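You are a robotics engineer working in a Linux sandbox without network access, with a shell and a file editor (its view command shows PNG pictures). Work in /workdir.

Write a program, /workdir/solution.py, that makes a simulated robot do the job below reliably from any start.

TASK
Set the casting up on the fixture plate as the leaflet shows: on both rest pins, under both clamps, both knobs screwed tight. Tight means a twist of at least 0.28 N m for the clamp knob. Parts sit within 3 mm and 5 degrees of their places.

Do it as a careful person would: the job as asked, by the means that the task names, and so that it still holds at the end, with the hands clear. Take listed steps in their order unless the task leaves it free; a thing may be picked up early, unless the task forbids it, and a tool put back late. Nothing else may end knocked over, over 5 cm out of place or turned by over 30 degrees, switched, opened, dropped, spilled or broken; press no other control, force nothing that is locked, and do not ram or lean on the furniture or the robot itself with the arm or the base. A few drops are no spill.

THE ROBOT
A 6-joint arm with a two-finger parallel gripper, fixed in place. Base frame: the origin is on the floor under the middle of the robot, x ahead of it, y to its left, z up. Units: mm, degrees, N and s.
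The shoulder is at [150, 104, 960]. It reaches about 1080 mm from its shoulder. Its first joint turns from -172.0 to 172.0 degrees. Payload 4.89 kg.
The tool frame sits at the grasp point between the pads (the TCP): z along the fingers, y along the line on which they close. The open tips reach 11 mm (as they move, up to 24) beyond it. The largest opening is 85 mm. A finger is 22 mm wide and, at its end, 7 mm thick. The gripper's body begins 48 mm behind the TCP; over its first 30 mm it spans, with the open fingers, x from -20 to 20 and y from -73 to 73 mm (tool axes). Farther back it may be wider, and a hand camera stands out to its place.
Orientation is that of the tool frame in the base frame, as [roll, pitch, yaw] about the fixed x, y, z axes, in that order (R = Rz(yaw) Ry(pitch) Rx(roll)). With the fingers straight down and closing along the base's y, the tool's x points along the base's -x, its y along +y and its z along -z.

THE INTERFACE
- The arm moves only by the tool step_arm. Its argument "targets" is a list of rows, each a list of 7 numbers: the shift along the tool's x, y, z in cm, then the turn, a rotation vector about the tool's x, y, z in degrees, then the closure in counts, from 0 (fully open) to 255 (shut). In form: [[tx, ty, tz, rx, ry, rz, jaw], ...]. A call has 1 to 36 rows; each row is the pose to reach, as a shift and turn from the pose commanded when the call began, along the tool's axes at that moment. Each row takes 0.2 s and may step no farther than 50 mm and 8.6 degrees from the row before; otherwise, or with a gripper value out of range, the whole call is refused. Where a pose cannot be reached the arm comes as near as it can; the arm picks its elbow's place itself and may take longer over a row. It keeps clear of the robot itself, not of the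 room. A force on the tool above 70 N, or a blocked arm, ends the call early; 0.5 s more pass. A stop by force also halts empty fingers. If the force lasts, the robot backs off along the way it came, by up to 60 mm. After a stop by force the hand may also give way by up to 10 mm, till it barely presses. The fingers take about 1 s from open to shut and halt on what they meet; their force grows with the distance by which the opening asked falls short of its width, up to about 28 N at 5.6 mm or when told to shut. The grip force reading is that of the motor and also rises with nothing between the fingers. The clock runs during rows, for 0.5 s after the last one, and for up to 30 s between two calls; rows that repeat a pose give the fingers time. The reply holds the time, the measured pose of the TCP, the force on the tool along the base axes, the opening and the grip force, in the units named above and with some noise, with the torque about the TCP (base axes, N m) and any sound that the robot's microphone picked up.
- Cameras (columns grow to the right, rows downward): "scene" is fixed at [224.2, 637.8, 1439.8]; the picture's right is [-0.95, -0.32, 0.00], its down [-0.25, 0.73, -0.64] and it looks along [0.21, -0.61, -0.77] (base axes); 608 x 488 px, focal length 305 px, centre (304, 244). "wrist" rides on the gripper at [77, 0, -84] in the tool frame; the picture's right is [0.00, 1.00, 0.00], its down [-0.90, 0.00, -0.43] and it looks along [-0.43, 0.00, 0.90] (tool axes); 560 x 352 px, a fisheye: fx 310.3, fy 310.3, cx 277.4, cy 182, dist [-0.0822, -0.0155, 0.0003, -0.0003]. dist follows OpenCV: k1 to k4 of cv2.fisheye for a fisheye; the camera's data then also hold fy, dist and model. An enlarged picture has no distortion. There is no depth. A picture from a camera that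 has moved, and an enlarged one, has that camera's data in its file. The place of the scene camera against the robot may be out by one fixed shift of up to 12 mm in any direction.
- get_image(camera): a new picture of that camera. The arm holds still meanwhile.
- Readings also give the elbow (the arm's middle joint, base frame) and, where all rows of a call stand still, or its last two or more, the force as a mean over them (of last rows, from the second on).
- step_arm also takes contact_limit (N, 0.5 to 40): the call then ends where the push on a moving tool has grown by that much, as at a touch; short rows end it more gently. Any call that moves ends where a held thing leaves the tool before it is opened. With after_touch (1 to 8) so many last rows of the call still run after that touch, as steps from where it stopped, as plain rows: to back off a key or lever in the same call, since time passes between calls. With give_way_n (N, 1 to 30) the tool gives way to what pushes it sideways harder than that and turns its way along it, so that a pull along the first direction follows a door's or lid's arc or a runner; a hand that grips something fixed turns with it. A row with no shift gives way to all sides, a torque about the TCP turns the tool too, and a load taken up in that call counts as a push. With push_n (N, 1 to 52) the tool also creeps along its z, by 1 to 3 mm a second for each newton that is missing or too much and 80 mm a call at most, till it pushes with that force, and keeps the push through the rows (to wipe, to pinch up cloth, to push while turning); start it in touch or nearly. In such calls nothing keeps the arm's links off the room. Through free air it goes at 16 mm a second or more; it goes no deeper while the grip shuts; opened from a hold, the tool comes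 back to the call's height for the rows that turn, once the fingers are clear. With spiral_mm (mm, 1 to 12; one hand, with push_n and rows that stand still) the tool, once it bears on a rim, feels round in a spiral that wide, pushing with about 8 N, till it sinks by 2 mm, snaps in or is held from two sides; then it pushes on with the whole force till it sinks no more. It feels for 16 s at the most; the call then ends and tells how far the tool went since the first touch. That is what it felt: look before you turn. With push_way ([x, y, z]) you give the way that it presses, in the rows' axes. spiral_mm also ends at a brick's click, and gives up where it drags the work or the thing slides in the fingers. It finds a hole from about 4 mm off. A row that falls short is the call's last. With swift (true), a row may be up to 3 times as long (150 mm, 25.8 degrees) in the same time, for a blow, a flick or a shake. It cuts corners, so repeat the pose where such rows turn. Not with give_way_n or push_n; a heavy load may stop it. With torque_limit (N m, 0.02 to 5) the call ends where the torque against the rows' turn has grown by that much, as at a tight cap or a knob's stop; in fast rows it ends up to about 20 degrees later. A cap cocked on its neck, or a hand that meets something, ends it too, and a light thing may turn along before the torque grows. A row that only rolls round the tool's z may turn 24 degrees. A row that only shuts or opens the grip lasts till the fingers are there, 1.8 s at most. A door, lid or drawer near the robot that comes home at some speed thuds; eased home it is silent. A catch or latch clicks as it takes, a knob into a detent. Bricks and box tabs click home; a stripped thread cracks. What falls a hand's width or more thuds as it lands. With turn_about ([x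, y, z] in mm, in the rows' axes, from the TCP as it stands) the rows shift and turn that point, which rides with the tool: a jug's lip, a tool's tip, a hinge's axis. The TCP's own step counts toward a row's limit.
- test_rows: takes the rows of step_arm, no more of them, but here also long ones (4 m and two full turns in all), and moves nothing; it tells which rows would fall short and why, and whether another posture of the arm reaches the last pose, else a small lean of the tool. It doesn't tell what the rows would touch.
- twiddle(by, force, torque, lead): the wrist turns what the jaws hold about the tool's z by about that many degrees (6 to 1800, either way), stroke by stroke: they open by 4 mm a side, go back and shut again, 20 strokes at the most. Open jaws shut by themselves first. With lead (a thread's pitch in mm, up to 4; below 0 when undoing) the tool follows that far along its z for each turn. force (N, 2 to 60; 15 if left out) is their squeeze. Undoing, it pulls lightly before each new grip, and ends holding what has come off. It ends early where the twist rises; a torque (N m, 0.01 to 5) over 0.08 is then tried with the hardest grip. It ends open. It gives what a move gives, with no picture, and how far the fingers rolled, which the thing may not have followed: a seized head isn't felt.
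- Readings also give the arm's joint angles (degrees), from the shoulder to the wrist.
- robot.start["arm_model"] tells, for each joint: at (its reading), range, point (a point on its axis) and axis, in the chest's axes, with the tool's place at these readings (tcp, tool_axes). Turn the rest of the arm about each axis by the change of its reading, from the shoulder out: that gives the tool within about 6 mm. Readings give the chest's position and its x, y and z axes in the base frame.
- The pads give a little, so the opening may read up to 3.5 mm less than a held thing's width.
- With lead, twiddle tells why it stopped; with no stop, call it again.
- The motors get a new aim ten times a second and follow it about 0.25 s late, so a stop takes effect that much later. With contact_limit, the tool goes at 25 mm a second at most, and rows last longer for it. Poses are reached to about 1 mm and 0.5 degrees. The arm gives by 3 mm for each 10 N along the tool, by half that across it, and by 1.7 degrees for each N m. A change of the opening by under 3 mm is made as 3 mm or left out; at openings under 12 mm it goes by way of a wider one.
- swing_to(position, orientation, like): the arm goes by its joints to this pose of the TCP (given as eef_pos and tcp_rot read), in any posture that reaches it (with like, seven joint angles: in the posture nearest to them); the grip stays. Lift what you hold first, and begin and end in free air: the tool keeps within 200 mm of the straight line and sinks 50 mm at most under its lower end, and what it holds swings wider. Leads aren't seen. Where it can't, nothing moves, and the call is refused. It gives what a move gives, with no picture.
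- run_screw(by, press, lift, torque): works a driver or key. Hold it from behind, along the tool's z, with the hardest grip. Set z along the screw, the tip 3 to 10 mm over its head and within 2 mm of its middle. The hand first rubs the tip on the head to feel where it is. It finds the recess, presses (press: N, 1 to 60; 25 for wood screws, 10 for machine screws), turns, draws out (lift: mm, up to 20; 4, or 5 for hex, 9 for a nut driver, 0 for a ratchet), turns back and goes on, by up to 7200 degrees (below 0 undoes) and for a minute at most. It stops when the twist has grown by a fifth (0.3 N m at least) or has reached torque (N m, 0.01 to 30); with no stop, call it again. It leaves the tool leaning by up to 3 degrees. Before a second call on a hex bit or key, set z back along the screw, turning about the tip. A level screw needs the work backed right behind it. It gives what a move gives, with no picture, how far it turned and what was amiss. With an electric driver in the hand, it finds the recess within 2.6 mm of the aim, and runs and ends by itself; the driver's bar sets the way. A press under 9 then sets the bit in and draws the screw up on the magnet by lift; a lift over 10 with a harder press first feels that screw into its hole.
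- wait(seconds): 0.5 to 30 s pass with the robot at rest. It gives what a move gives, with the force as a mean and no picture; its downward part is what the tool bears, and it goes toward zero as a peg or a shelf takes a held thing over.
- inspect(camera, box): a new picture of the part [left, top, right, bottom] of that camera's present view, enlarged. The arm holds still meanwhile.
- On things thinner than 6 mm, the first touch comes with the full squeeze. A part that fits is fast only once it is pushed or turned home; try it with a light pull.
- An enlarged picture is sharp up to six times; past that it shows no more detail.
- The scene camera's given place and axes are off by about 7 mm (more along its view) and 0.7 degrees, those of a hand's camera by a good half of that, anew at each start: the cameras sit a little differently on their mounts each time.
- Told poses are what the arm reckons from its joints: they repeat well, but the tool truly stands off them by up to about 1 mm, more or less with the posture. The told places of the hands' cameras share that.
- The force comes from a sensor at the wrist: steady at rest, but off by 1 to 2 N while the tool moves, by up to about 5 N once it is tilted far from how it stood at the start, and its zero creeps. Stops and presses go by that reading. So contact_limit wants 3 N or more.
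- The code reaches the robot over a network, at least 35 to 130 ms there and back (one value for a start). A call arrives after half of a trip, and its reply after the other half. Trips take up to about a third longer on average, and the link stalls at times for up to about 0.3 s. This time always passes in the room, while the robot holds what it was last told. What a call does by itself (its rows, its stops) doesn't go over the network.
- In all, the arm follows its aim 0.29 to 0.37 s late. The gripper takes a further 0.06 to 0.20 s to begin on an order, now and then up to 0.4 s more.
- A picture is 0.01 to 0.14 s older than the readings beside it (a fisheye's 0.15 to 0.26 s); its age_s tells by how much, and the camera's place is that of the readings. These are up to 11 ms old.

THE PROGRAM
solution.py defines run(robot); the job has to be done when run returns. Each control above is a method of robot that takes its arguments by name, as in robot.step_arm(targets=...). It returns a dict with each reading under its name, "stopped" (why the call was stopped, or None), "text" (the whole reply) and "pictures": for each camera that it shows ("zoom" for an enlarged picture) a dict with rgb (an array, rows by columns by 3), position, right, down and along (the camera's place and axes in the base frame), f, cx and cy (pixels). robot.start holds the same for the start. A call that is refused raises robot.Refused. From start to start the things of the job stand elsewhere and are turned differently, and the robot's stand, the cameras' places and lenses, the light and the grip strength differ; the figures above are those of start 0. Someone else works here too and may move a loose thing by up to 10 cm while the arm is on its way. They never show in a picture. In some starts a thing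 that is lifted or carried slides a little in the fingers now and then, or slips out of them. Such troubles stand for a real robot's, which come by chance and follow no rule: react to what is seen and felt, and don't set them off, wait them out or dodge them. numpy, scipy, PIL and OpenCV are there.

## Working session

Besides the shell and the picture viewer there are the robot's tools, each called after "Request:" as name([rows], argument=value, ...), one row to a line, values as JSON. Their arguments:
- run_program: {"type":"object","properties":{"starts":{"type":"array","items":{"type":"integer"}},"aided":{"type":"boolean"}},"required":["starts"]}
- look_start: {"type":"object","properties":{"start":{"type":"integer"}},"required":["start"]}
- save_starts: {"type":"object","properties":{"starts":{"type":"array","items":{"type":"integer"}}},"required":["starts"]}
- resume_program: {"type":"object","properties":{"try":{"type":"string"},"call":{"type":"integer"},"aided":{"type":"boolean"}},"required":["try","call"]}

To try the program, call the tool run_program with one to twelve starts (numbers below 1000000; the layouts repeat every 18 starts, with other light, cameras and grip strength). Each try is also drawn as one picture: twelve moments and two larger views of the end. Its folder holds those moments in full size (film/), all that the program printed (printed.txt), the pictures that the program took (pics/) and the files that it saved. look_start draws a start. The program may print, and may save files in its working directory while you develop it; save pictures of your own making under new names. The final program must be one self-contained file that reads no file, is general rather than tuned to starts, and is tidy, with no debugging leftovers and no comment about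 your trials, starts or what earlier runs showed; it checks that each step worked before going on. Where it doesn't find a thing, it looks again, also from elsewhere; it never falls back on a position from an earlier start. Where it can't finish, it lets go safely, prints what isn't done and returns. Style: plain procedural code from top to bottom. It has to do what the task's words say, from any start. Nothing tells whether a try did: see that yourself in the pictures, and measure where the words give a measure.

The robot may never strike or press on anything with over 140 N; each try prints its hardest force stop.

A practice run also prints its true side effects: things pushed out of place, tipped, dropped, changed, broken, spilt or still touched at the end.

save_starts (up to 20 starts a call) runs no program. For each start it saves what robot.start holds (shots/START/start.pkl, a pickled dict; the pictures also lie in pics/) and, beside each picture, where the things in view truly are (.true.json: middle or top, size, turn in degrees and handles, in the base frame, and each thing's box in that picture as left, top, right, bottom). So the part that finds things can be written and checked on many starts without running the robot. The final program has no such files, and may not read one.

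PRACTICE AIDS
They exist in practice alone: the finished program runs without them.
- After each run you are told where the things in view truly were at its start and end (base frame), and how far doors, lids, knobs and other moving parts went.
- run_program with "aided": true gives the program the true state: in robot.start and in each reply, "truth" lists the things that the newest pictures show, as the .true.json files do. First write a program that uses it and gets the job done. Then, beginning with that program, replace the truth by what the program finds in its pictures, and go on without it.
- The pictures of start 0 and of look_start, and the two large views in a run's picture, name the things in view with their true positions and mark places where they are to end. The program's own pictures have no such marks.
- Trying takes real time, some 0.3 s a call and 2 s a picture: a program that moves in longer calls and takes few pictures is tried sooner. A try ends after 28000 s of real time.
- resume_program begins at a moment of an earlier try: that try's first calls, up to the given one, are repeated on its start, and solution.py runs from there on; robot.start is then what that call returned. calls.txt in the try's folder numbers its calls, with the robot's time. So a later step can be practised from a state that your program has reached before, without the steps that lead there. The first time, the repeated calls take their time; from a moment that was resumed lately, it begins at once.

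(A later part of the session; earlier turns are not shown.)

```bash
cd /workdir; cut -c1-250 runs/014_start11/debug.txt
```

```text
[1164] 0 0.0 -0.06 -0.1 0.13 36.1
[1176] 1 0.4 0.05 0.07 0.12 36.1
[1187] 2 0.7 0.13 0.12 0.15 36.1
[1199] 3 1.4 0.1 0.04 0.14 36.1
[1210] 4 1.7 0.17 0.2 0.13 36.1
[1222] 5 2.4 0.14 0.15 0.13 36.1
[1233] 6 2.6 0.14 0.15 0.1 36.1
[1235] [-119, 60, -0.2, -0.2]
[1259] 0 -0.1 0.08 0.05 0.11 36.1
[1270] 1 0.1 0.16 0.15 0.06 36.1
[1282] 2 0.5 0.11 0.12 0.09 36.1
[1293] 3 1.3 0.15 0.16 0.09 36.1
[1305] 4 1.6 0.12 0.11 0.09 36.1
[1316] 5 2.3 0.13 0.12 0.09 36.1
[1328] 6 2.5 0.24 0.3 0.12 36.1
[1330] [-119, 57, -0.2, -0.2]
[1343] 0.6 0.0 2 the twist at the wrist rose to the torque asked for [-119, 51, -0.2, -0.2] []
[1357] 0.8 0.0 2 the twist at the wrist rose to the torque asked for [-119, 42, -0.2, -0.2] []
[1369] seat knob second knob 0.93 [0.03 0.27 1.05] err [-0.53 -0.41 -0.01] tilt 1.1/0 [-119, 42, -0.2, -0.2] 42
[1400] 0 0.0 -0.01 -0.02 0.13 36.1
[1411] 1 0.3 0.11 0.11 0.1 36.1
[1423] 2 1.0 0.2 0.15 0.11 36.1
[1434] 3 1.1 0.23 0.24 0.14 36.1
[1446] 4 1.7 0.25 0.23 0.12 36.4
[1458] 5 2.2 0.24 0.18 0.14 36.4
[1470] 6 2.8 0.27 0.28 0.12 36.4
[1472] [-119, 40, -0.2, -0.2]
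[1494] 1 200.0 3 None [-119, 36, -0.2, -0.2] []
[1515] 1.3 200.0 3 None [-119, 33, -0.2, -0.2] []
[1536] 1.6 200.0 3 None [-119, 31, -0.2, -0.2] []
[1557] 2 200.0 3 None [-119, 29, -0.2, -0.2] []
[1577] 3 200.0 2 None [-119, 27, -0.2, -0.2] []
```

```bash
cd /workdir && wc -l src/* && cat src/80_job.py
```

```text
  212 src/10_shapes.py
  139 src/20_arm.py
   89 src/30_camera.py
  138 src/40_plate.py
  213 src/50_fit.py
  226 src/60_look.py
  162 src/70_grip.py
  288 src/80_job.py
 1467 total
# ---------------------------------------------------------- handling parts

# How high over its place a part first meets the bush, the pins or the stud.
ENTRY = {"pin": 13, "casting": 12, "clamp": 23, "knob": 11}
THREAD_PITCH = 1.25
THREAD_START = 8
SNUG_TORQUE, TIGHT_TORQUE = 0.12, 0.46


def holding():
    return state["held"] is not None and state["reply"]["grip_width"] > 6


def measure_in_hand(robot):
    """Looks how the held part sits between the fingers, since it may have slid."""
    thing, tool = state["held"], state["tool"]
    kind, pose = thing["kind"], tool @ thing["in hand"]
    if not holding():
        raise Setback(f"the {kind} slipped out of the fingers")
    pictures, others = [picture_of(robot, kind, middle_of(kind, pose))], surroundings()
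    tool_axes = np.kron(np.eye(2), tool[:3, :3].T)
    spot, offsets = middle_of(kind, pose), np.mgrid[-15:16, 0:1, -5:21].reshape(3, -1).T @ tool[:3, :3].T
    swung = [turn(swing * tool[:3, 1]) @ pose for swing in range(-50, 51, 5)]
    starts = likely_poses(kind, swung, spot, offsets, [search_view(pictures[0], kind, spot, others)])
    starts = [shift(slide * tool[:3, 2]) @ pose for slide in (0, 4, 8)] + [start for _, start in starts[:4]]
    kept = fit_outline(kind, pose, pictures, others, np.diag([2, 1, 2, 3, 1, 3]) @ tool_axes, NARROW)
    slid = [fit_outline(kind, start, pictures, others, np.diag([0.6, 1, 0.3, 3, 0.15, 2]) @ tool_axes)
            for start in starts]
    new, support = max([(kept[0], kept[1] + 0.04)] + slid, key=lambda fit: fit[1] - min(
        0.15, abs(tool_axes @ difference(fit[0], pose)) @ [0.02, 0, 0.005, 0, 0.005, 0]))
    keep("hand", pics=pictures, thing=dict(thing, pose=new), old=pose); debug("in hand", kind, tool_axes @ difference(new, pose), round(kept[1], 2), round(max(s for _, s in slid), 2), versus_truth(dict(thing, pose=pose)), versus_truth(dict(thing, pose=new)))  # DEBUG
    if support > 0.55:
        thing["in hand"] = inv(tool) @ new
    return support > 0.55


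def tool_for(goal, height):
    """The tool pose that holds the part at a height over a goal."""
    return shift(height * UP) @ goal @ inv(state["held"]["in hand"])


def height_over(goal):
    return (state["tool"] @ state["held"]["in hand"] - goal)[2, 3]


def pick_up(robot, plan):
    thing, grip = plan["thing"], plan["grip"]
    kind, pose = thing["kind"], thing["pose"]
    tool = plan["taken"] @ grip["tool"]
    state["failed grips"].append(tool)
    set_fingers(robot, plan["opening before"])
    travel(robot, tool @ shift(0, 0, -APPROACH))
    picture = picture_of(robot, kind, middle_of(kind, pose))
    seen, support = fit_outline(kind, pose, [picture], surroundings(thing), np.diag([0.3, 0.3, 5, 5, 5, 0.1]))
    keep("check", pics=[picture], thing=dict(thing, pose=seen)); debug("check", difference(seen, pose), round(support, 2), versus_truth(thing))  # DEBUG
    if support < 0.5 or norm(middle_of(kind, seen) - middle_of(kind, pose)) > 2:
        raise Setback(f"the {kind} is no longer where it was")
    if move(robot, tool, 4, contact_limit=6) and norm((state["tool"] - tool)[:3, 3]) > 2:
        raise Setback(f"the fingers met something on their way to the {kind}")
    short = (inv(state["tool"]) @ tool)[:3, 3] * [1, 0, 1]
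    set_fingers(robot, SHUT)
    debug("shut", state["reply"]["grip_width"], short)  # DEBUG
    if abs(state["reply"]["grip_width"] - grip["width"] + 0.5) > 3.2:
        raise Setback(f"the fingers didn't close on the {kind}")
    forget(thing)
    state["held"] = {"kind": kind, "in hand": shift(short) @ inv(grip["tool"])}
    stopped = move(robot, shift(30 * UP) @ state["tool"], 5, contact_limit=25)
    if stopped:
        raise Setback(stopped)
    state["failed grips"].pop()


def carry(robot, goal, height):
    """Brings the held part over a goal, allowing for the way it now sits in the fingers."""
    measure_in_hand(robot)
    travel(robot, tool_for(goal, height + 18))
    for clearance in (12, 9, 8):
        if not measure_in_hand(robot):
            raise Setback("the part in the hand doesn't look as it should")
        target = tool_for(goal, height + clearance)
        settled = norm(difference(target, state["tool"])[[0, 1, 3, 4]]) < 2.5
        if not reachable(target) or lean_of(target) > STEEPEST_LEAN + 5:
            raise Setback("the part has turned too far in the fingers")
        stopped = move(robot, target, 5, contact_limit=10)
        if stopped:
            raise Setback(stopped)
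        if settled:
            return


def let_go(robot, opening):
    """Opens the fingers and draws them back. Returns the part, as it was left."""
    thing = {"kind": state["held"]["kind"], "pose": state["tool"] @ state["held"]["in hand"]}
    set_fingers(robot, opening)
    state["held"] = None
    state["things"].append(thing)
    stopped = move(robot, state["tool"] @ shift(0, 0, -APPROACH), 5, contact_limit=15)
    if stopped:
        raise Setback(stopped)
    return thing


def set_down(robot, plan):
    """Moves a part to a free spot, and looks how it has come to rest."""
    pick_up(robot, plan)
    carry(robot, plan["goal"], 0)
    move(robot, tool_for(plan["goal"], -1.2), 2, contact_limit=4)
    debug("down", height_over(plan["goal"]).round(2), state["reply"]["contact_force"], (state["reply"]["stopped"] or "")[:30])  # DEBUG
    thing = let_go(robot, plan["opening after"])
    set_fingers(robot, WIDE_OPEN)
    travel(robot, shift(40 * UP) @ state["tool"])
    forget(thing)
    examine(robot, (thing["kind"],), middle_of(thing["kind"], thing["pose"]))


def insert(robot, goal):
    """Lowers the held part into its place; where it lands on a rim, it feels for the way in."""
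    kind = state["held"]["kind"]
    home = THREAD_START if kind == "knob" else 0
    for _ in range(3):
        carry(robot, goal, ENTRY[kind])
        move(robot, tool_for(goal, home - 1.5), 2.5, contact_limit=7)
        debug("in", difference(state["tool"] @ state["held"]["in hand"], goal), state["reply"]["contact_force"], (state["reply"]["stopped"] or "")[:30])  # DEBUG
        if holding() and height_over(goal) > max(ENTRY[kind] - 5, home + 1.5):
            down = (-state["tool"][2, :3]).tolist()
            follow(robot, [state["tool"]] * 3, push_n=9, push_way=down, spiral_mm=3.5)
            debug("spiral", difference(state["tool"] @ state["held"]["in hand"], goal), state["reply"]["contact_force"], (state["reply"]["stopped"] or "")[:70])  # DEBUG
        if holding() and home + 1.5 < height_over(goal) < ENTRY[kind] - 2:
            move(robot, shift((home - 1 - height_over(goal)) * UP) @ state["tool"], 2, contact_limit=18)
            debug("push", difference(state["tool"] @ state["held"]["in hand"], goal), state["reply"]["contact_force"], (state["reply"]["stopped"] or "")[:30])  # DEBUG
        if not holding():
            raise Setback(f"the {kind} slipped out of the fingers")
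        if height_over(goal) < home + (1.7 if kind == "knob" else 3):
            return
        move(robot, shift((ENTRY[kind] + 15 - height_over(goal)) * UP) @ state["tool"], 5, contact_limit=25)
    raise Setback(f"the {kind} didn't go in")


def start_thread(robot, goal):
    """Gives the held knob its first turn about the stud, with a light push."""
    on_stud = shift(goal[:3, 3])
    poses = [on_stud @ turn(0, 0, -degrees) @ inv(on_stud) @ state["tool"] for degrees in range(8, FIRST_TURN + 1, 8)]
    follow(robot, poses, push_n=4)
    debug("first turn", difference(state["tool"] @ state["held"]["in hand"], goal), state["reply"]["contact_force"], state["reply"]["torque"], state["reply"]["stopped"])  # DEBUG


def fit_part(robot, kind, place):
    """Brings a loose part to its place; first it moves what is in the way, or stands the part up."""
    for _ in range(7):
        loose = [thing for thing in parts() if not place_of(thing)]
        wanted = [thing for thing in loose if thing["kind"] == kind]
        if not wanted:
            raise Setback(f"no loose {kind} was found")

        def near(pieces, distance):
            return [thing for thing in loose if gap(solid(SHAPES[thing["kind"]], thing["pose"]), pieces) < distance]

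        way_in = solid(SHAPES[kind], plate_pose() @ place, 60 * UP)
        plans = (plan_fitting(thing, place) for thing in wanted if all(other is thing for other in near(way_in, 6)))
        plan = next(filter(None, plans), None)
        if plan:
            break
        own = [piece for thing in wanted for piece in solid(SHAPES[kind], thing["pose"])]
        movers = [(thing, 0) for thing in near(way_in, 25) + wanted + near(own, 25)]
        movers += [(thing, skew) for skew in (15, -15, 28, -28, 40, -40) for thing in wanted]
        plan = next(filter(None, (plan_setting_down(*mover) for mover in movers)), None)
        if not plan:
            raise Setback(f"the hand can't get at the {kind}")
        set_down(robot, plan)
    else:
        raise Setback(f"no grip brings the {kind} to its place")
    pick_up(robot, plan)
    insert(robot, plan["goal"])
    if kind == "knob":
        start_thread(robot, plan["goal"])
    if not check_seat(robot, let_go(robot, plan["opening after"])):
        raise Setback(f"the {kind} doesn't sit in its place")


def turn_knob(robot, knob, place, way, torque):
    """Turns a knob that is on its stud, down (way 1) or up (-1), till something ends it; returns what."""
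    height = max(0, misplacement(knob, place)[1])
    position = placed(plate_pose() @ place, [0, 0, height + 10 + tip_reach(36)])
    on_flats = frame(unit(knob["pose"][:3, 0] * [1, 1, 0]), -UP, position)
    tool = min((on_flats @ turn(0, 0, spin) for spin in range(0, 360, 60)), key=lambda pose: abs(posture(pose)[6]))
    set_fingers(robot, 52)
    travel(robot, tool @ shift(0, 0, -APPROACH))
    for _ in range(5):
        stopped = move(robot, tool, 4, contact_limit=8) or note(
            robot.twiddle(by=900 * way, force=20, torque=torque, lead=THREAD_PITCH * way))["stopped"]
        debug("twiddle", torque, state["reply"].get("fingers rolled"), difference(state["tool"], tool), stopped)  # DEBUG
        sunk = min(height, state["reply"].get("fingers rolled", 0) / 360 * THREAD_PITCH)
        height -= sunk
        knob["pose"] = shift(-sunk * UP) @ knob["pose"]
        tool = tool_pose(tool[:3, 3] - sunk * UP, -UP, posture(state["tool"])[6])
        if stopped:
            return stopped
    return "the knob turns without end"


def tighten(robot, knob, place, torque):
    """Screws a knob down till its twist reaches the torque, and looks that it bears on the clamp."""
    ending = turn_knob(robot, knob, place, 1, torque)
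    move(robot, state["tool"] @ shift(0, 0, -APPROACH), 5, contact_limit=15)
    if "rose to the torque" not in ending or not check_seat(robot, knob):
        raise Setback(f"the knob didn't screw down: {ending}")
    if misplacement(knob, place)[1] > 2.2:
        take_off(robot, knob, place)
        raise Setback("the knob jammed high on its stud")
    knob["torque"] = torque


def take_off(robot, knob, place):
    """Unscrews a knob; it is in the hand afterwards."""
    knob["torque"] = 0
    turn_knob(robot, knob, place, -1, 1.5)
    if state["reply"]["grip_width"] < 42:
        forget(knob)
        state.update(opening=SHUT, held={"kind": "knob", "in hand": inv(state["tool"]) @ knob["pose"]})


# ----------------------------------------------------------------- the job

def undone():
    """What is still to be done, in words."""
    things = [(name, kind, occupant(name)) for name, kind, _ in PLACES]
    return ([f"the {name} isn't in its place" for name, _, thing in things if not thing]
            + [f"the {name} isn't tight" for name, kind, thing in things
               if kind == "knob" and thing and thing.get("torque", 0) < TIGHT_TORQUE])


def do_job(robot):
    if not state["calibrated"]:
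        state["things"] = [{"kind": "plate", "pose": find_plate(robot)}]
        state["bench"] = plate_pose()[2, 3] - PLATE_THICKNESS
        calibrate(robot, state["things"][0])
        state["calibrated"] = True
    survey(robot)
    for number, (name, _, place) in enumerate(PLACES[-2:]):
        if occupant(name) and not (occupant("casting") and occupant(PLACES[number - 4][0])):
            take_off(robot, occupant(name), place)
            raise Setback(f"a part under the {name} is out of its place")
    for name, kind, place in PLACES:
        if not occupant(name):
            fit_part(robot, kind, place)
    for torque in (SNUG_TORQUE, TIGHT_TORQUE):
        for name, _, place in PLACES[-2:]:
            if occupant(name).get("torque", 0) < torque:
                tighten(robot, occupant(name), place, torque)
    if not all([check_seat(robot, thing) for thing in parts("casting", "clamp")]):
        raise Setback("a part has shifted")


def free_hand(robot):
    """Lowers what the hand still holds till it rests, lets go, and lifts the hand clear."""
    if holding():
        move(robot, shift(25 * UP) @ state["tool"], 5, contact_limit=20)
        for spot in free_spots(None):
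            target = shift(spot + 110 * UP - state["tool"][:3, 3]) @ state["tool"]
            if reachable(target):
                with suppress(Setback):
                    travel(robot, target)
                    break
        move(robot, shift((state["bench"] - state["tool"][2, 3]) * UP) @ state["tool"], 3, contact_limit=4)
    state["held"] = None
    if state["opening"] == SHUT:
        set_fingers(robot, min(WIDE_OPEN, state["reply"]["grip_width"] + 10))
    if gap(moving_solid(state["tool"]), obstacles(), 60) < 60:
        move(robot, state["tool"] @ shift(0, 0, -APPROACH), 5, contact_limit=20)


def run(robot):
    start = robot.start
    state.update({"shoulder": np.add(start["chest position"], start["arm_model"]["point"][0]),
                  "bench": USUAL_BENCH_HEIGHT, "mount": np.eye(4), "calibrated": False, "things": [],
                  "held": None, "opening": WIDE_OPEN, "failed grips": []})
    note(start)
    state["lens"] = picture_from(start, "wrist", True)
    for _ in range(14):
        try:
            do_job(robot)
            break
        except (Setback, robot.Refused) as setback:
            print("Setback:", setback)
            debug("SETBACK", setback)  # DEBUG
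            with suppress(robot.Refused):
                free_hand(robot)
    print("Not done: " + "; ".join(undone()) if undone() else "The casting is clamped and both knobs are tight.")
```

```bash
cd /workdir && cat src/10_shapes.py src/20_arm.py && cat dev/build.sh dev/final.sh
```

```text
"""Sets the bearing casting up on the fixture plate: pins, casting, clamps, knobs.

Poses are 4 x 4 matrices in the base frame; units are mm, degrees and N.
Every thing, and the hand, is modelled as a few convex pieces. The same pieces
serve to find a thing in the pictures and to keep the arm clear of it.
"""
from contextlib import suppress
from functools import lru_cache

import cv2
import numpy as np
from numpy.lib.stride_tricks import sliding_window_view
from numpy.linalg import inv, norm
from scipy.optimize import least_squares
from scipy.spatial import ConvexHull
from scipy.spatial.transform import Rotation

UP = np.array([0.0, 0.0, 1.0])
state = {}


# ---------------------------------------------------------------- geometry

def shift(*offset):
    pose = np.eye(4)
    pose[:3, 3] = np.ravel(offset)
    return pose


def turn(*vector):
    pose = np.eye(4)
    pose[:3, :3] = cv2.Rodrigues(np.radians(np.ravel(vector), dtype=float))[0]
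    return pose


def frame(x_axis, z_axis, origin):
    pose = shift(origin)
    pose[:3, :3] = np.array([x_axis, np.cross(z_axis, x_axis), z_axis]).T
    return pose


def placed(pose, points):
    return np.asarray(points) @ pose[:3, :3].T + pose[:3, 3]


def nudged(pose, step):
    """The pose shifted by step[:3] and turned about its origin by step[3:], in base axes."""
    return shift(pose[:3, 3] + step[:3]) @ turn(step[3:]) @ shift(-pose[:3, 3]) @ pose


def difference(pose, origin):
    """The step that nudges origin to pose."""
    vector = Rotation.from_matrix(pose[:3, :3] @ origin[:3, :3].T).as_rotvec(degrees=True)
    return np.r_[pose[:3, 3] - origin[:3, 3], vector]


def unit(vector):
    return vector / np.maximum(norm(vector, axis=-1, keepdims=True), 1e-9)


def angle(a, b):
    return np.degrees(np.arccos(np.clip(unit(a) @ unit(b), -1, 1)))


# ------------------------------------------------------------------ shapes

def hull(colour, points):
    """A convex piece: its corners, its planes, and samples of its edges."""
    body = ConvexHull(points)
    normals = body.equations[:, :3]
    middle = (body.min_bound + body.max_bound) / 2
    radius = norm(body.points - middle, axis=1).max()
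    spacing = max(1.2, radius / 35)
    edges = []
    for face, neighbours in enumerate(body.neighbors):
        for corner, other in enumerate(neighbours):
            if other > face and normals[face] @ normals[other] < 0.9999:
                a, b = body.points[np.delete(body.simplices[face], corner)]
                count = round(norm(b - a) / spacing)
                edges += [(a + (b - a) * (k + 0.5) / count, unit(b - a), normals[face], normals[other])
                          for k in range(count)]
    return {"colour": colour, "corners": body.points[body.vertices], "edges": np.array(edges),
            "planes": np.unique(body.equations.round(4), axis=0), "middle": middle, "radius": radius}


def prism(colour, core, profile, pose=np.eye(4)):
    """The flat figure core, widened by a radius at each height of the profile."""
    count = 40 if max(radius for radius, _ in profile) > 4.9 else 20
    ways = np.linspace(0, 2 * np.pi, count, endpoint=False)
    return hull(colour, placed(pose, [(x + radius * np.cos(a), y + radius * np.sin(a), z)
                                      for x, y in core for radius, z in profile for a in ways]))


def block(colour, xs, ys, zs, pose=np.eye(4)):
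    return hull(colour, placed(pose, [(x, y, z) for x in xs for y in ys for z in zs]))


def oblong(x, y):
    return [(x, y), (-x, y), (-x, -y), (x, -y)]


AXIS = [(0, 0)]
PLATE_THICKNESS = 20
BUSH_X, STUD_X, STUD_HEIGHT = 38, 75, 48
HOLES = np.array([(x, y, 0) for x in (-113, -75, -38, 0, 38, 75, 113) for y in (-38, 38)]
                 + [(0, 0, 0), (-BUSH_X, 0, 0), (BUSH_X, 0, 0)], float)

# A part's origin lies in its underside, on the axis along which it is fitted.
# The plate's origin is the middle of its top, the leaflet's that of its front edge.
SHAPES = {
    "pin": [prism("black", AXIS, [(11.5, 13), (12, 13.5), (12, 21.5), (11.5, 22)]),
            prism("steel", AXIS, [(4.5, 0), (6, 1.5), (6, 13)]),
            prism("steel", AXIS, [(5, 22), (5, 29), (2.6, 34)])],
    "casting": [prism("red", oblong(41.5, 6.5), [(14.5, 0), (14.5, 14.5), (13, 16)]),
                prism("red", AXIS, [(19, 16), (18.5, 28.5), (17, 30)])],
    "clamp": [prism("blue", [(x, side * y) for x, y in ((-37.5, 12.5), (23.4, 12.5), (31.5, 8.7))
                             for side in (-1, 1)], [(0, 25), (0.5, 25.5), (0.5, 36.5), (0, 37)]),
              block("blue", (-38, -27), (-12.8, 12.8), (0, 25.5))],
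    "knob": [prism("black", [(15.3, 0), (0, 11), (-15.3, 0), (0, -11)],
                   [(4.7, 14), (4.7, 25), (2.7, 27)], turn(0, 0, a)) for a in (0, 60, 120)]
            + [prism("orange", AXIS, [(9, 0), (9, 14)])],
    "rack": [prism("pale", oblong(51, 14), [(4, 0), (4, 15)])],
    "bar": [block("pale", (-55, 55), (-11, 11), (0, 25))],
    "plate": [prism("grey", oblong(125, 50), [(5, -PLATE_THICKNESS), (5, 0)])]
             + [prism("steel", [(x, 0)], [(4, 6), (4, STUD_HEIGHT)]) for x in (-STUD_X, STUD_X)]
             + [prism("black", [(x, 0)], [(8, 0), (8, 6.5)]) for x in (-STUD_X, STUD_X)],
    "leaflet": [hull("printed", [(x, y, z) for x in (-210, 210)
                                 for y, z in ((0, 0), (140, 266), (193, 0))])],
}


def tip_reach(opening):
    """How far the fingertips stand beyond the TCP."""
    return np.sqrt(57.5 ** 2 - (opening / 2 - 5.7) ** 2) - 33


CAMERA = frame([0, 1, 0], [-0.4305, 0, 0.9026], [78, 0, -84])
HAND_BODY = [prism("black", AXIS, [(39, -145), (39, -88), (25, -64)]),
             block("black", (-56, -36), (-20, 20), (-120, -66)),
             block("black", (-17, 17), (-20, 20), (-24, 18), CAMERA)]
ARM_LINK = [prism("grey", AXIS, [(35, -58), (52, -35), (52, 100)])]
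BENCH = [block("wood", (-2000, 2000), (-2000, 2000), (-700, 0))]


@lru_cache(maxsize=None)
def finger_shape(opening):
    inner, tip = opening / 2, tip_reach(opening)
    sections = [(11, [(inner, tip), (inner + 7.3, tip), (inner + 7.3, tip - 38), (inner, tip - 38)]),
                (9, [(inner + 7, tip - 5), (inner + 12, tip - 12), (inner + 29, tip - 46),
                     (inner + 7, tip - 46)]),
                (19.5, [(inner + 2, tip - 41), (inner + 12, tip - 38), (inner + 31, tip - 48),
                        (min(69, inner + 58), -88), (8, -80)])]
    return [hull("black", [(x, side * y, z) for x in (-half, half) for y, z in figure])
            for half, figure in sections for side in (-1, 1)]


def solid(shape, pose, sweep=None):
    """The pieces of a shape at a pose; with sweep, drawn out along that shift."""
    pieces = []
    for piece in shape:
        corners = placed(pose, piece["corners"])
        middle, radius = placed(pose, piece["middle"]), piece["radius"]
        if sweep is not None:
            corners = np.r_[corners, corners + sweep]
            middle, radius = middle + sweep / 2, radius + norm(sweep) / 2
        normals = piece["planes"][:, :3] @ pose[:3, :3].T
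        pieces.append({"colour": piece["colour"], "corners": corners, "middle": middle,
                       "radius": radius, "axes": pose[:3, :3].T, "normals": normals,
                       "offsets": piece["planes"][:, 3] - normals @ pose[:3, 3]})
    return pieces


def gap(pieces, others, enough=30):
    """The least distance between two sets of pieces, up to enough; below 0 where they overlap."""
    least = enough
    middles = np.array([b["middle"] for b in others])
    radii = np.array([b["radius"] for b in others])
    for a in pieces:
        for index in np.flatnonzero(norm(middles - a["middle"], axis=1) - radii - a["radius"] < least):
            b = others[index]
            if ((a["corners"] @ b["normals"].T).min(0) + b["offsets"]).max() >= least:
                continue
            crossed = np.cross(a["axes"][:, None], b["axes"]).reshape(9, 3)
            axes = np.r_[a["normals"], b["normals"], unit(crossed[norm(crossed, axis=1) > 0.05])].T
            on_a, on_b = a["corners"] @ axes, b["corners"] @ axes
            least = min(least, max((on_a.min(0) - on_b.max(0)).max(), (on_b.min(0) - on_a.max(0)).max()))
    return least


def ray_entry(piece, eye, points, margin):
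    """At what share of the way from the eye to each point the ray enters the piece; inf if never."""
    entry = np.full(len(points), np.inf)
    rays = points - eye
    near = norm(np.cross(unit(rays), piece["middle"] - eye), axis=1) < piece["radius"] + margin
    slopes = rays[near] @ piece["normals"].T + 1e-12
    crossings = -(piece["normals"] @ eye + piece["offsets"] - margin) / slopes
    first = np.where(slopes < 0, crossings, 0).max(1)
    last = np.where(slopes > 0, crossings, np.inf).min(1)
    entry[near] = np.where(first < last, first, np.inf)
    return entry


def surroundings(*without):
    """The pieces of all that is known to be on the bench."""
    return [piece for thing in state["things"] if not any(thing is other for other in without)
            for piece in solid(SHAPES[thing["kind"]], thing["pose"])]


def obstacles(*without):
    return surroundings(*without) + solid(BENCH, shift(0, 0, state["bench"]))


# --------------------------------------------------------------------- arm

UPPER_ARM, FOREARM, WRIST_ASIDE, WRIST_LINK, WRIST_TO_TCP = 425, 392, 134, 100, 242
JOINT_LOW = np.array([-165, -60, 0, 14, -20, 25, -168])
JOINT_HIGH = np.array([165, 105, 0, 152, 215, 155, 168])
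WIDE_OPEN, SHUT = 85, 0


class Setback(Exception):
    """A step went wrong, and the bench has to be looked at again."""


def note(reply):
    """Keeps the readings of a reply."""
    tool = shift(reply["eef_pos"])
    tool[:3, :3] = Rotation.from_euler("xyz", reply["tcp_rot"], degrees=True).as_matrix()
    state.update(tool=tool, reply=reply)
    return reply


def wrist_axes(position, pointing):
    """The wrist's place from the shoulder, the first joint's angle, and the wrist's two axes."""
    wrist = position - WRIST_TO_TCP * pointing - state["shoulder"]
    heading = np.arctan2(wrist[1], wrist[0]) - np.arcsin(WRIST_ASIDE / max(norm(wrist[:2]), WRIST_ASIDE))
    aside = np.array([-np.sin(heading), np.cos(heading), 0])
    return wrist, heading, aside, unit(np.cross(pointing, aside))


def posture(tool):
    """The joint angles that give a tool pose with the elbow up."""
    pointing = tool[:3, 2]
    wrist, heading, aside, link = wrist_axes(tool[:3, 3], pointing)
    ahead = np.cross(aside, UP)
    out, height = (wrist - WRIST_LINK * link) @ np.array([ahead, UP]).T
    bend = np.clip((out ** 2 + height ** 2 - UPPER_ARM ** 2 - FOREARM ** 2) / (2 * UPPER_ARM * FOREARM), -1, 1)
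    elbow = np.arccos(bend)
    shoulder = np.arctan2(out, height) - np.arctan2(FOREARM * np.sin(elbow), UPPER_ARM + FOREARM * bend)
    pitch = shoulder + elbow - np.arctan2(-link[2], link @ ahead)
    roll = np.arctan2(tool[:3, 0] @ np.cross(link, pointing), -tool[:3, 0] @ link)
    return np.degrees([heading, shoulder, 0, elbow, pitch, np.arccos(pointing @ aside), roll])


def reachable(tool):
    joints = posture(tool)
    return np.all(joints >= JOINT_LOW) and np.all(joints <= JOINT_HIGH)


def tool_pose(position, pointing, roll):
    """The tool pose with the given angle of the last joint."""
    return frame(-wrist_axes(position, pointing)[3], pointing, position) @ turn(0, 0, roll)


def arm_solid(tool):
    """The wrist and the forearm at a tool pose."""
    wrist, _, aside, link = wrist_axes(tool[:3, 3], tool[:3, 2])
    slope = np.radians(posture(tool)[[1, 3]].sum())
    back = -np.sin(slope) * np.cross(aside, UP) - np.cos(slope) * UP
    wrist = wrist + state["shoulder"]
    knee = wrist - WRIST_LINK * link
    end = knee - WRIST_ASIDE * aside
    links = [(link, tool[:3, 2], wrist), (aside, link, knee), (link, aside, end)]
    links += [(aside, back, end + back * length) for length in (60, 200)]
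    return [piece for axes in links for piece in solid(ARM_LINK, frame(*axes))]


def fingers_now(tool):
    return solid(finger_shape(round(state["reply"]["grip_width"])), tool)


def moving_solid(tool):
    """All that moves with the tool."""
    pieces = fingers_now(tool) + solid(HAND_BODY, tool) + arm_solid(tool)
    if state["held"]:
        pieces += solid(SHAPES[state["held"]["kind"]], tool @ state["held"]["in hand"])
    return pieces


def stretch(start, end, mm, degrees):
    """Evenly spaced poses from start to end, along which the last joint stays in its range."""
    rolls = posture(start)[6], posture(end)[6]
    count = int(norm(end[:3, 3] - start[:3, 3]) / mm) + 1
    while True:
        blends = [(start + (end - start) * k / count, np.interp(k, (0, count), rolls))
                  for k in range(count + 1)]
        poses = [tool_pose(blend[:3, 3], unit(blend[:3, 2]), roll) for blend, roll in blends]
        largest = max(norm(difference(a, b)[3:]) for a, b in zip(poses, poses[1:]))
        if largest <= degrees or count > 200:
            return poses[1:]
        count = int(count * largest / degrees) + 1


def follow(robot, poses, **options):
    """Sends the poses as rows, and returns why the arm stopped early, if it did."""
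    jaw = float(np.clip(255 - 3 * state["opening"], 0, 255))
    for first in range(0, len(poses), 20):
        origin = inv(state["tool"])
        steps = [difference(origin @ pose, np.eye(4)) for pose in poses[first:first + 20]]
        rows = [[*(step[:3] / 10).tolist(), *step[3:].tolist(), jaw] for step in steps]
        stopped = note(robot.step_arm(targets=rows, **options))["stopped"]
        if stopped:
            return stopped
    return None


def move(robot, target, mm=25, **options):
    """Goes straight to the target."""
    return follow(robot, stretch(state["tool"], target, mm, 6.5) + [target], **options)


def set_fingers(robot, opening):
    if opening != state["opening"]:
        state["opening"] = opening
        follow(robot, [state["tool"]] * 3)


def travel(robot, target):
    """Goes to the target through free air, by the lowest way that keeps clear of everything."""
    start, others = state["tool"], obstacles()
    inward = unit((state["shoulder"] - (start[:3, 3] + target[:3, 3]) / 2) * [1, 1, 0])
    low = min(start[2, 3], target[2, 3])
    ends = [gap(moving_solid(pose), others) - 2 for pose in (start, target)]
    for pull in (0, 60, 120, 200):
        for rise in (0, 20, 40, 60, 80, 110, 150, 200):
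            tops = [shift(pull * inward + max(0, low + rise - pose[2, 3]) * UP) @ pose
                    for pose in (start, target)]
            legs = [(start, tops[0], min(ends[0], 14)), (tops[0], tops[1], min(max(ends), 14)),
                    (tops[1], target, min(ends[1], 14))]
            legs = [leg for leg in legs if not np.allclose(leg[0], leg[1])]
            if all(posture(pose)[3] > 8 and gap(moving_solid(pose), others, need) >= need
                   for a, b, need in legs for pose in stretch(a, b, 14, 12)):
                pace = 25 if state["held"] else 40
                poses = [pose for a, b, _ in legs for pose in stretch(a, b, pace, 7) + [b]]
                stopped = follow(robot, poses + [target] * 2)
                if stopped:
                    raise Setback(stopped)
                return
    raise Setback("no clear way for the arm")


#!/bin/bash
cd /workdir; cat src/[0-9]*.py dev/dbg.py "$@" > solution.py; python -c "import solution"
#!/bin/bash
cd /workdir; cat src/[0-9]*.py | grep -v '# DEBUG' > solution.py; python -c "import solution"
```

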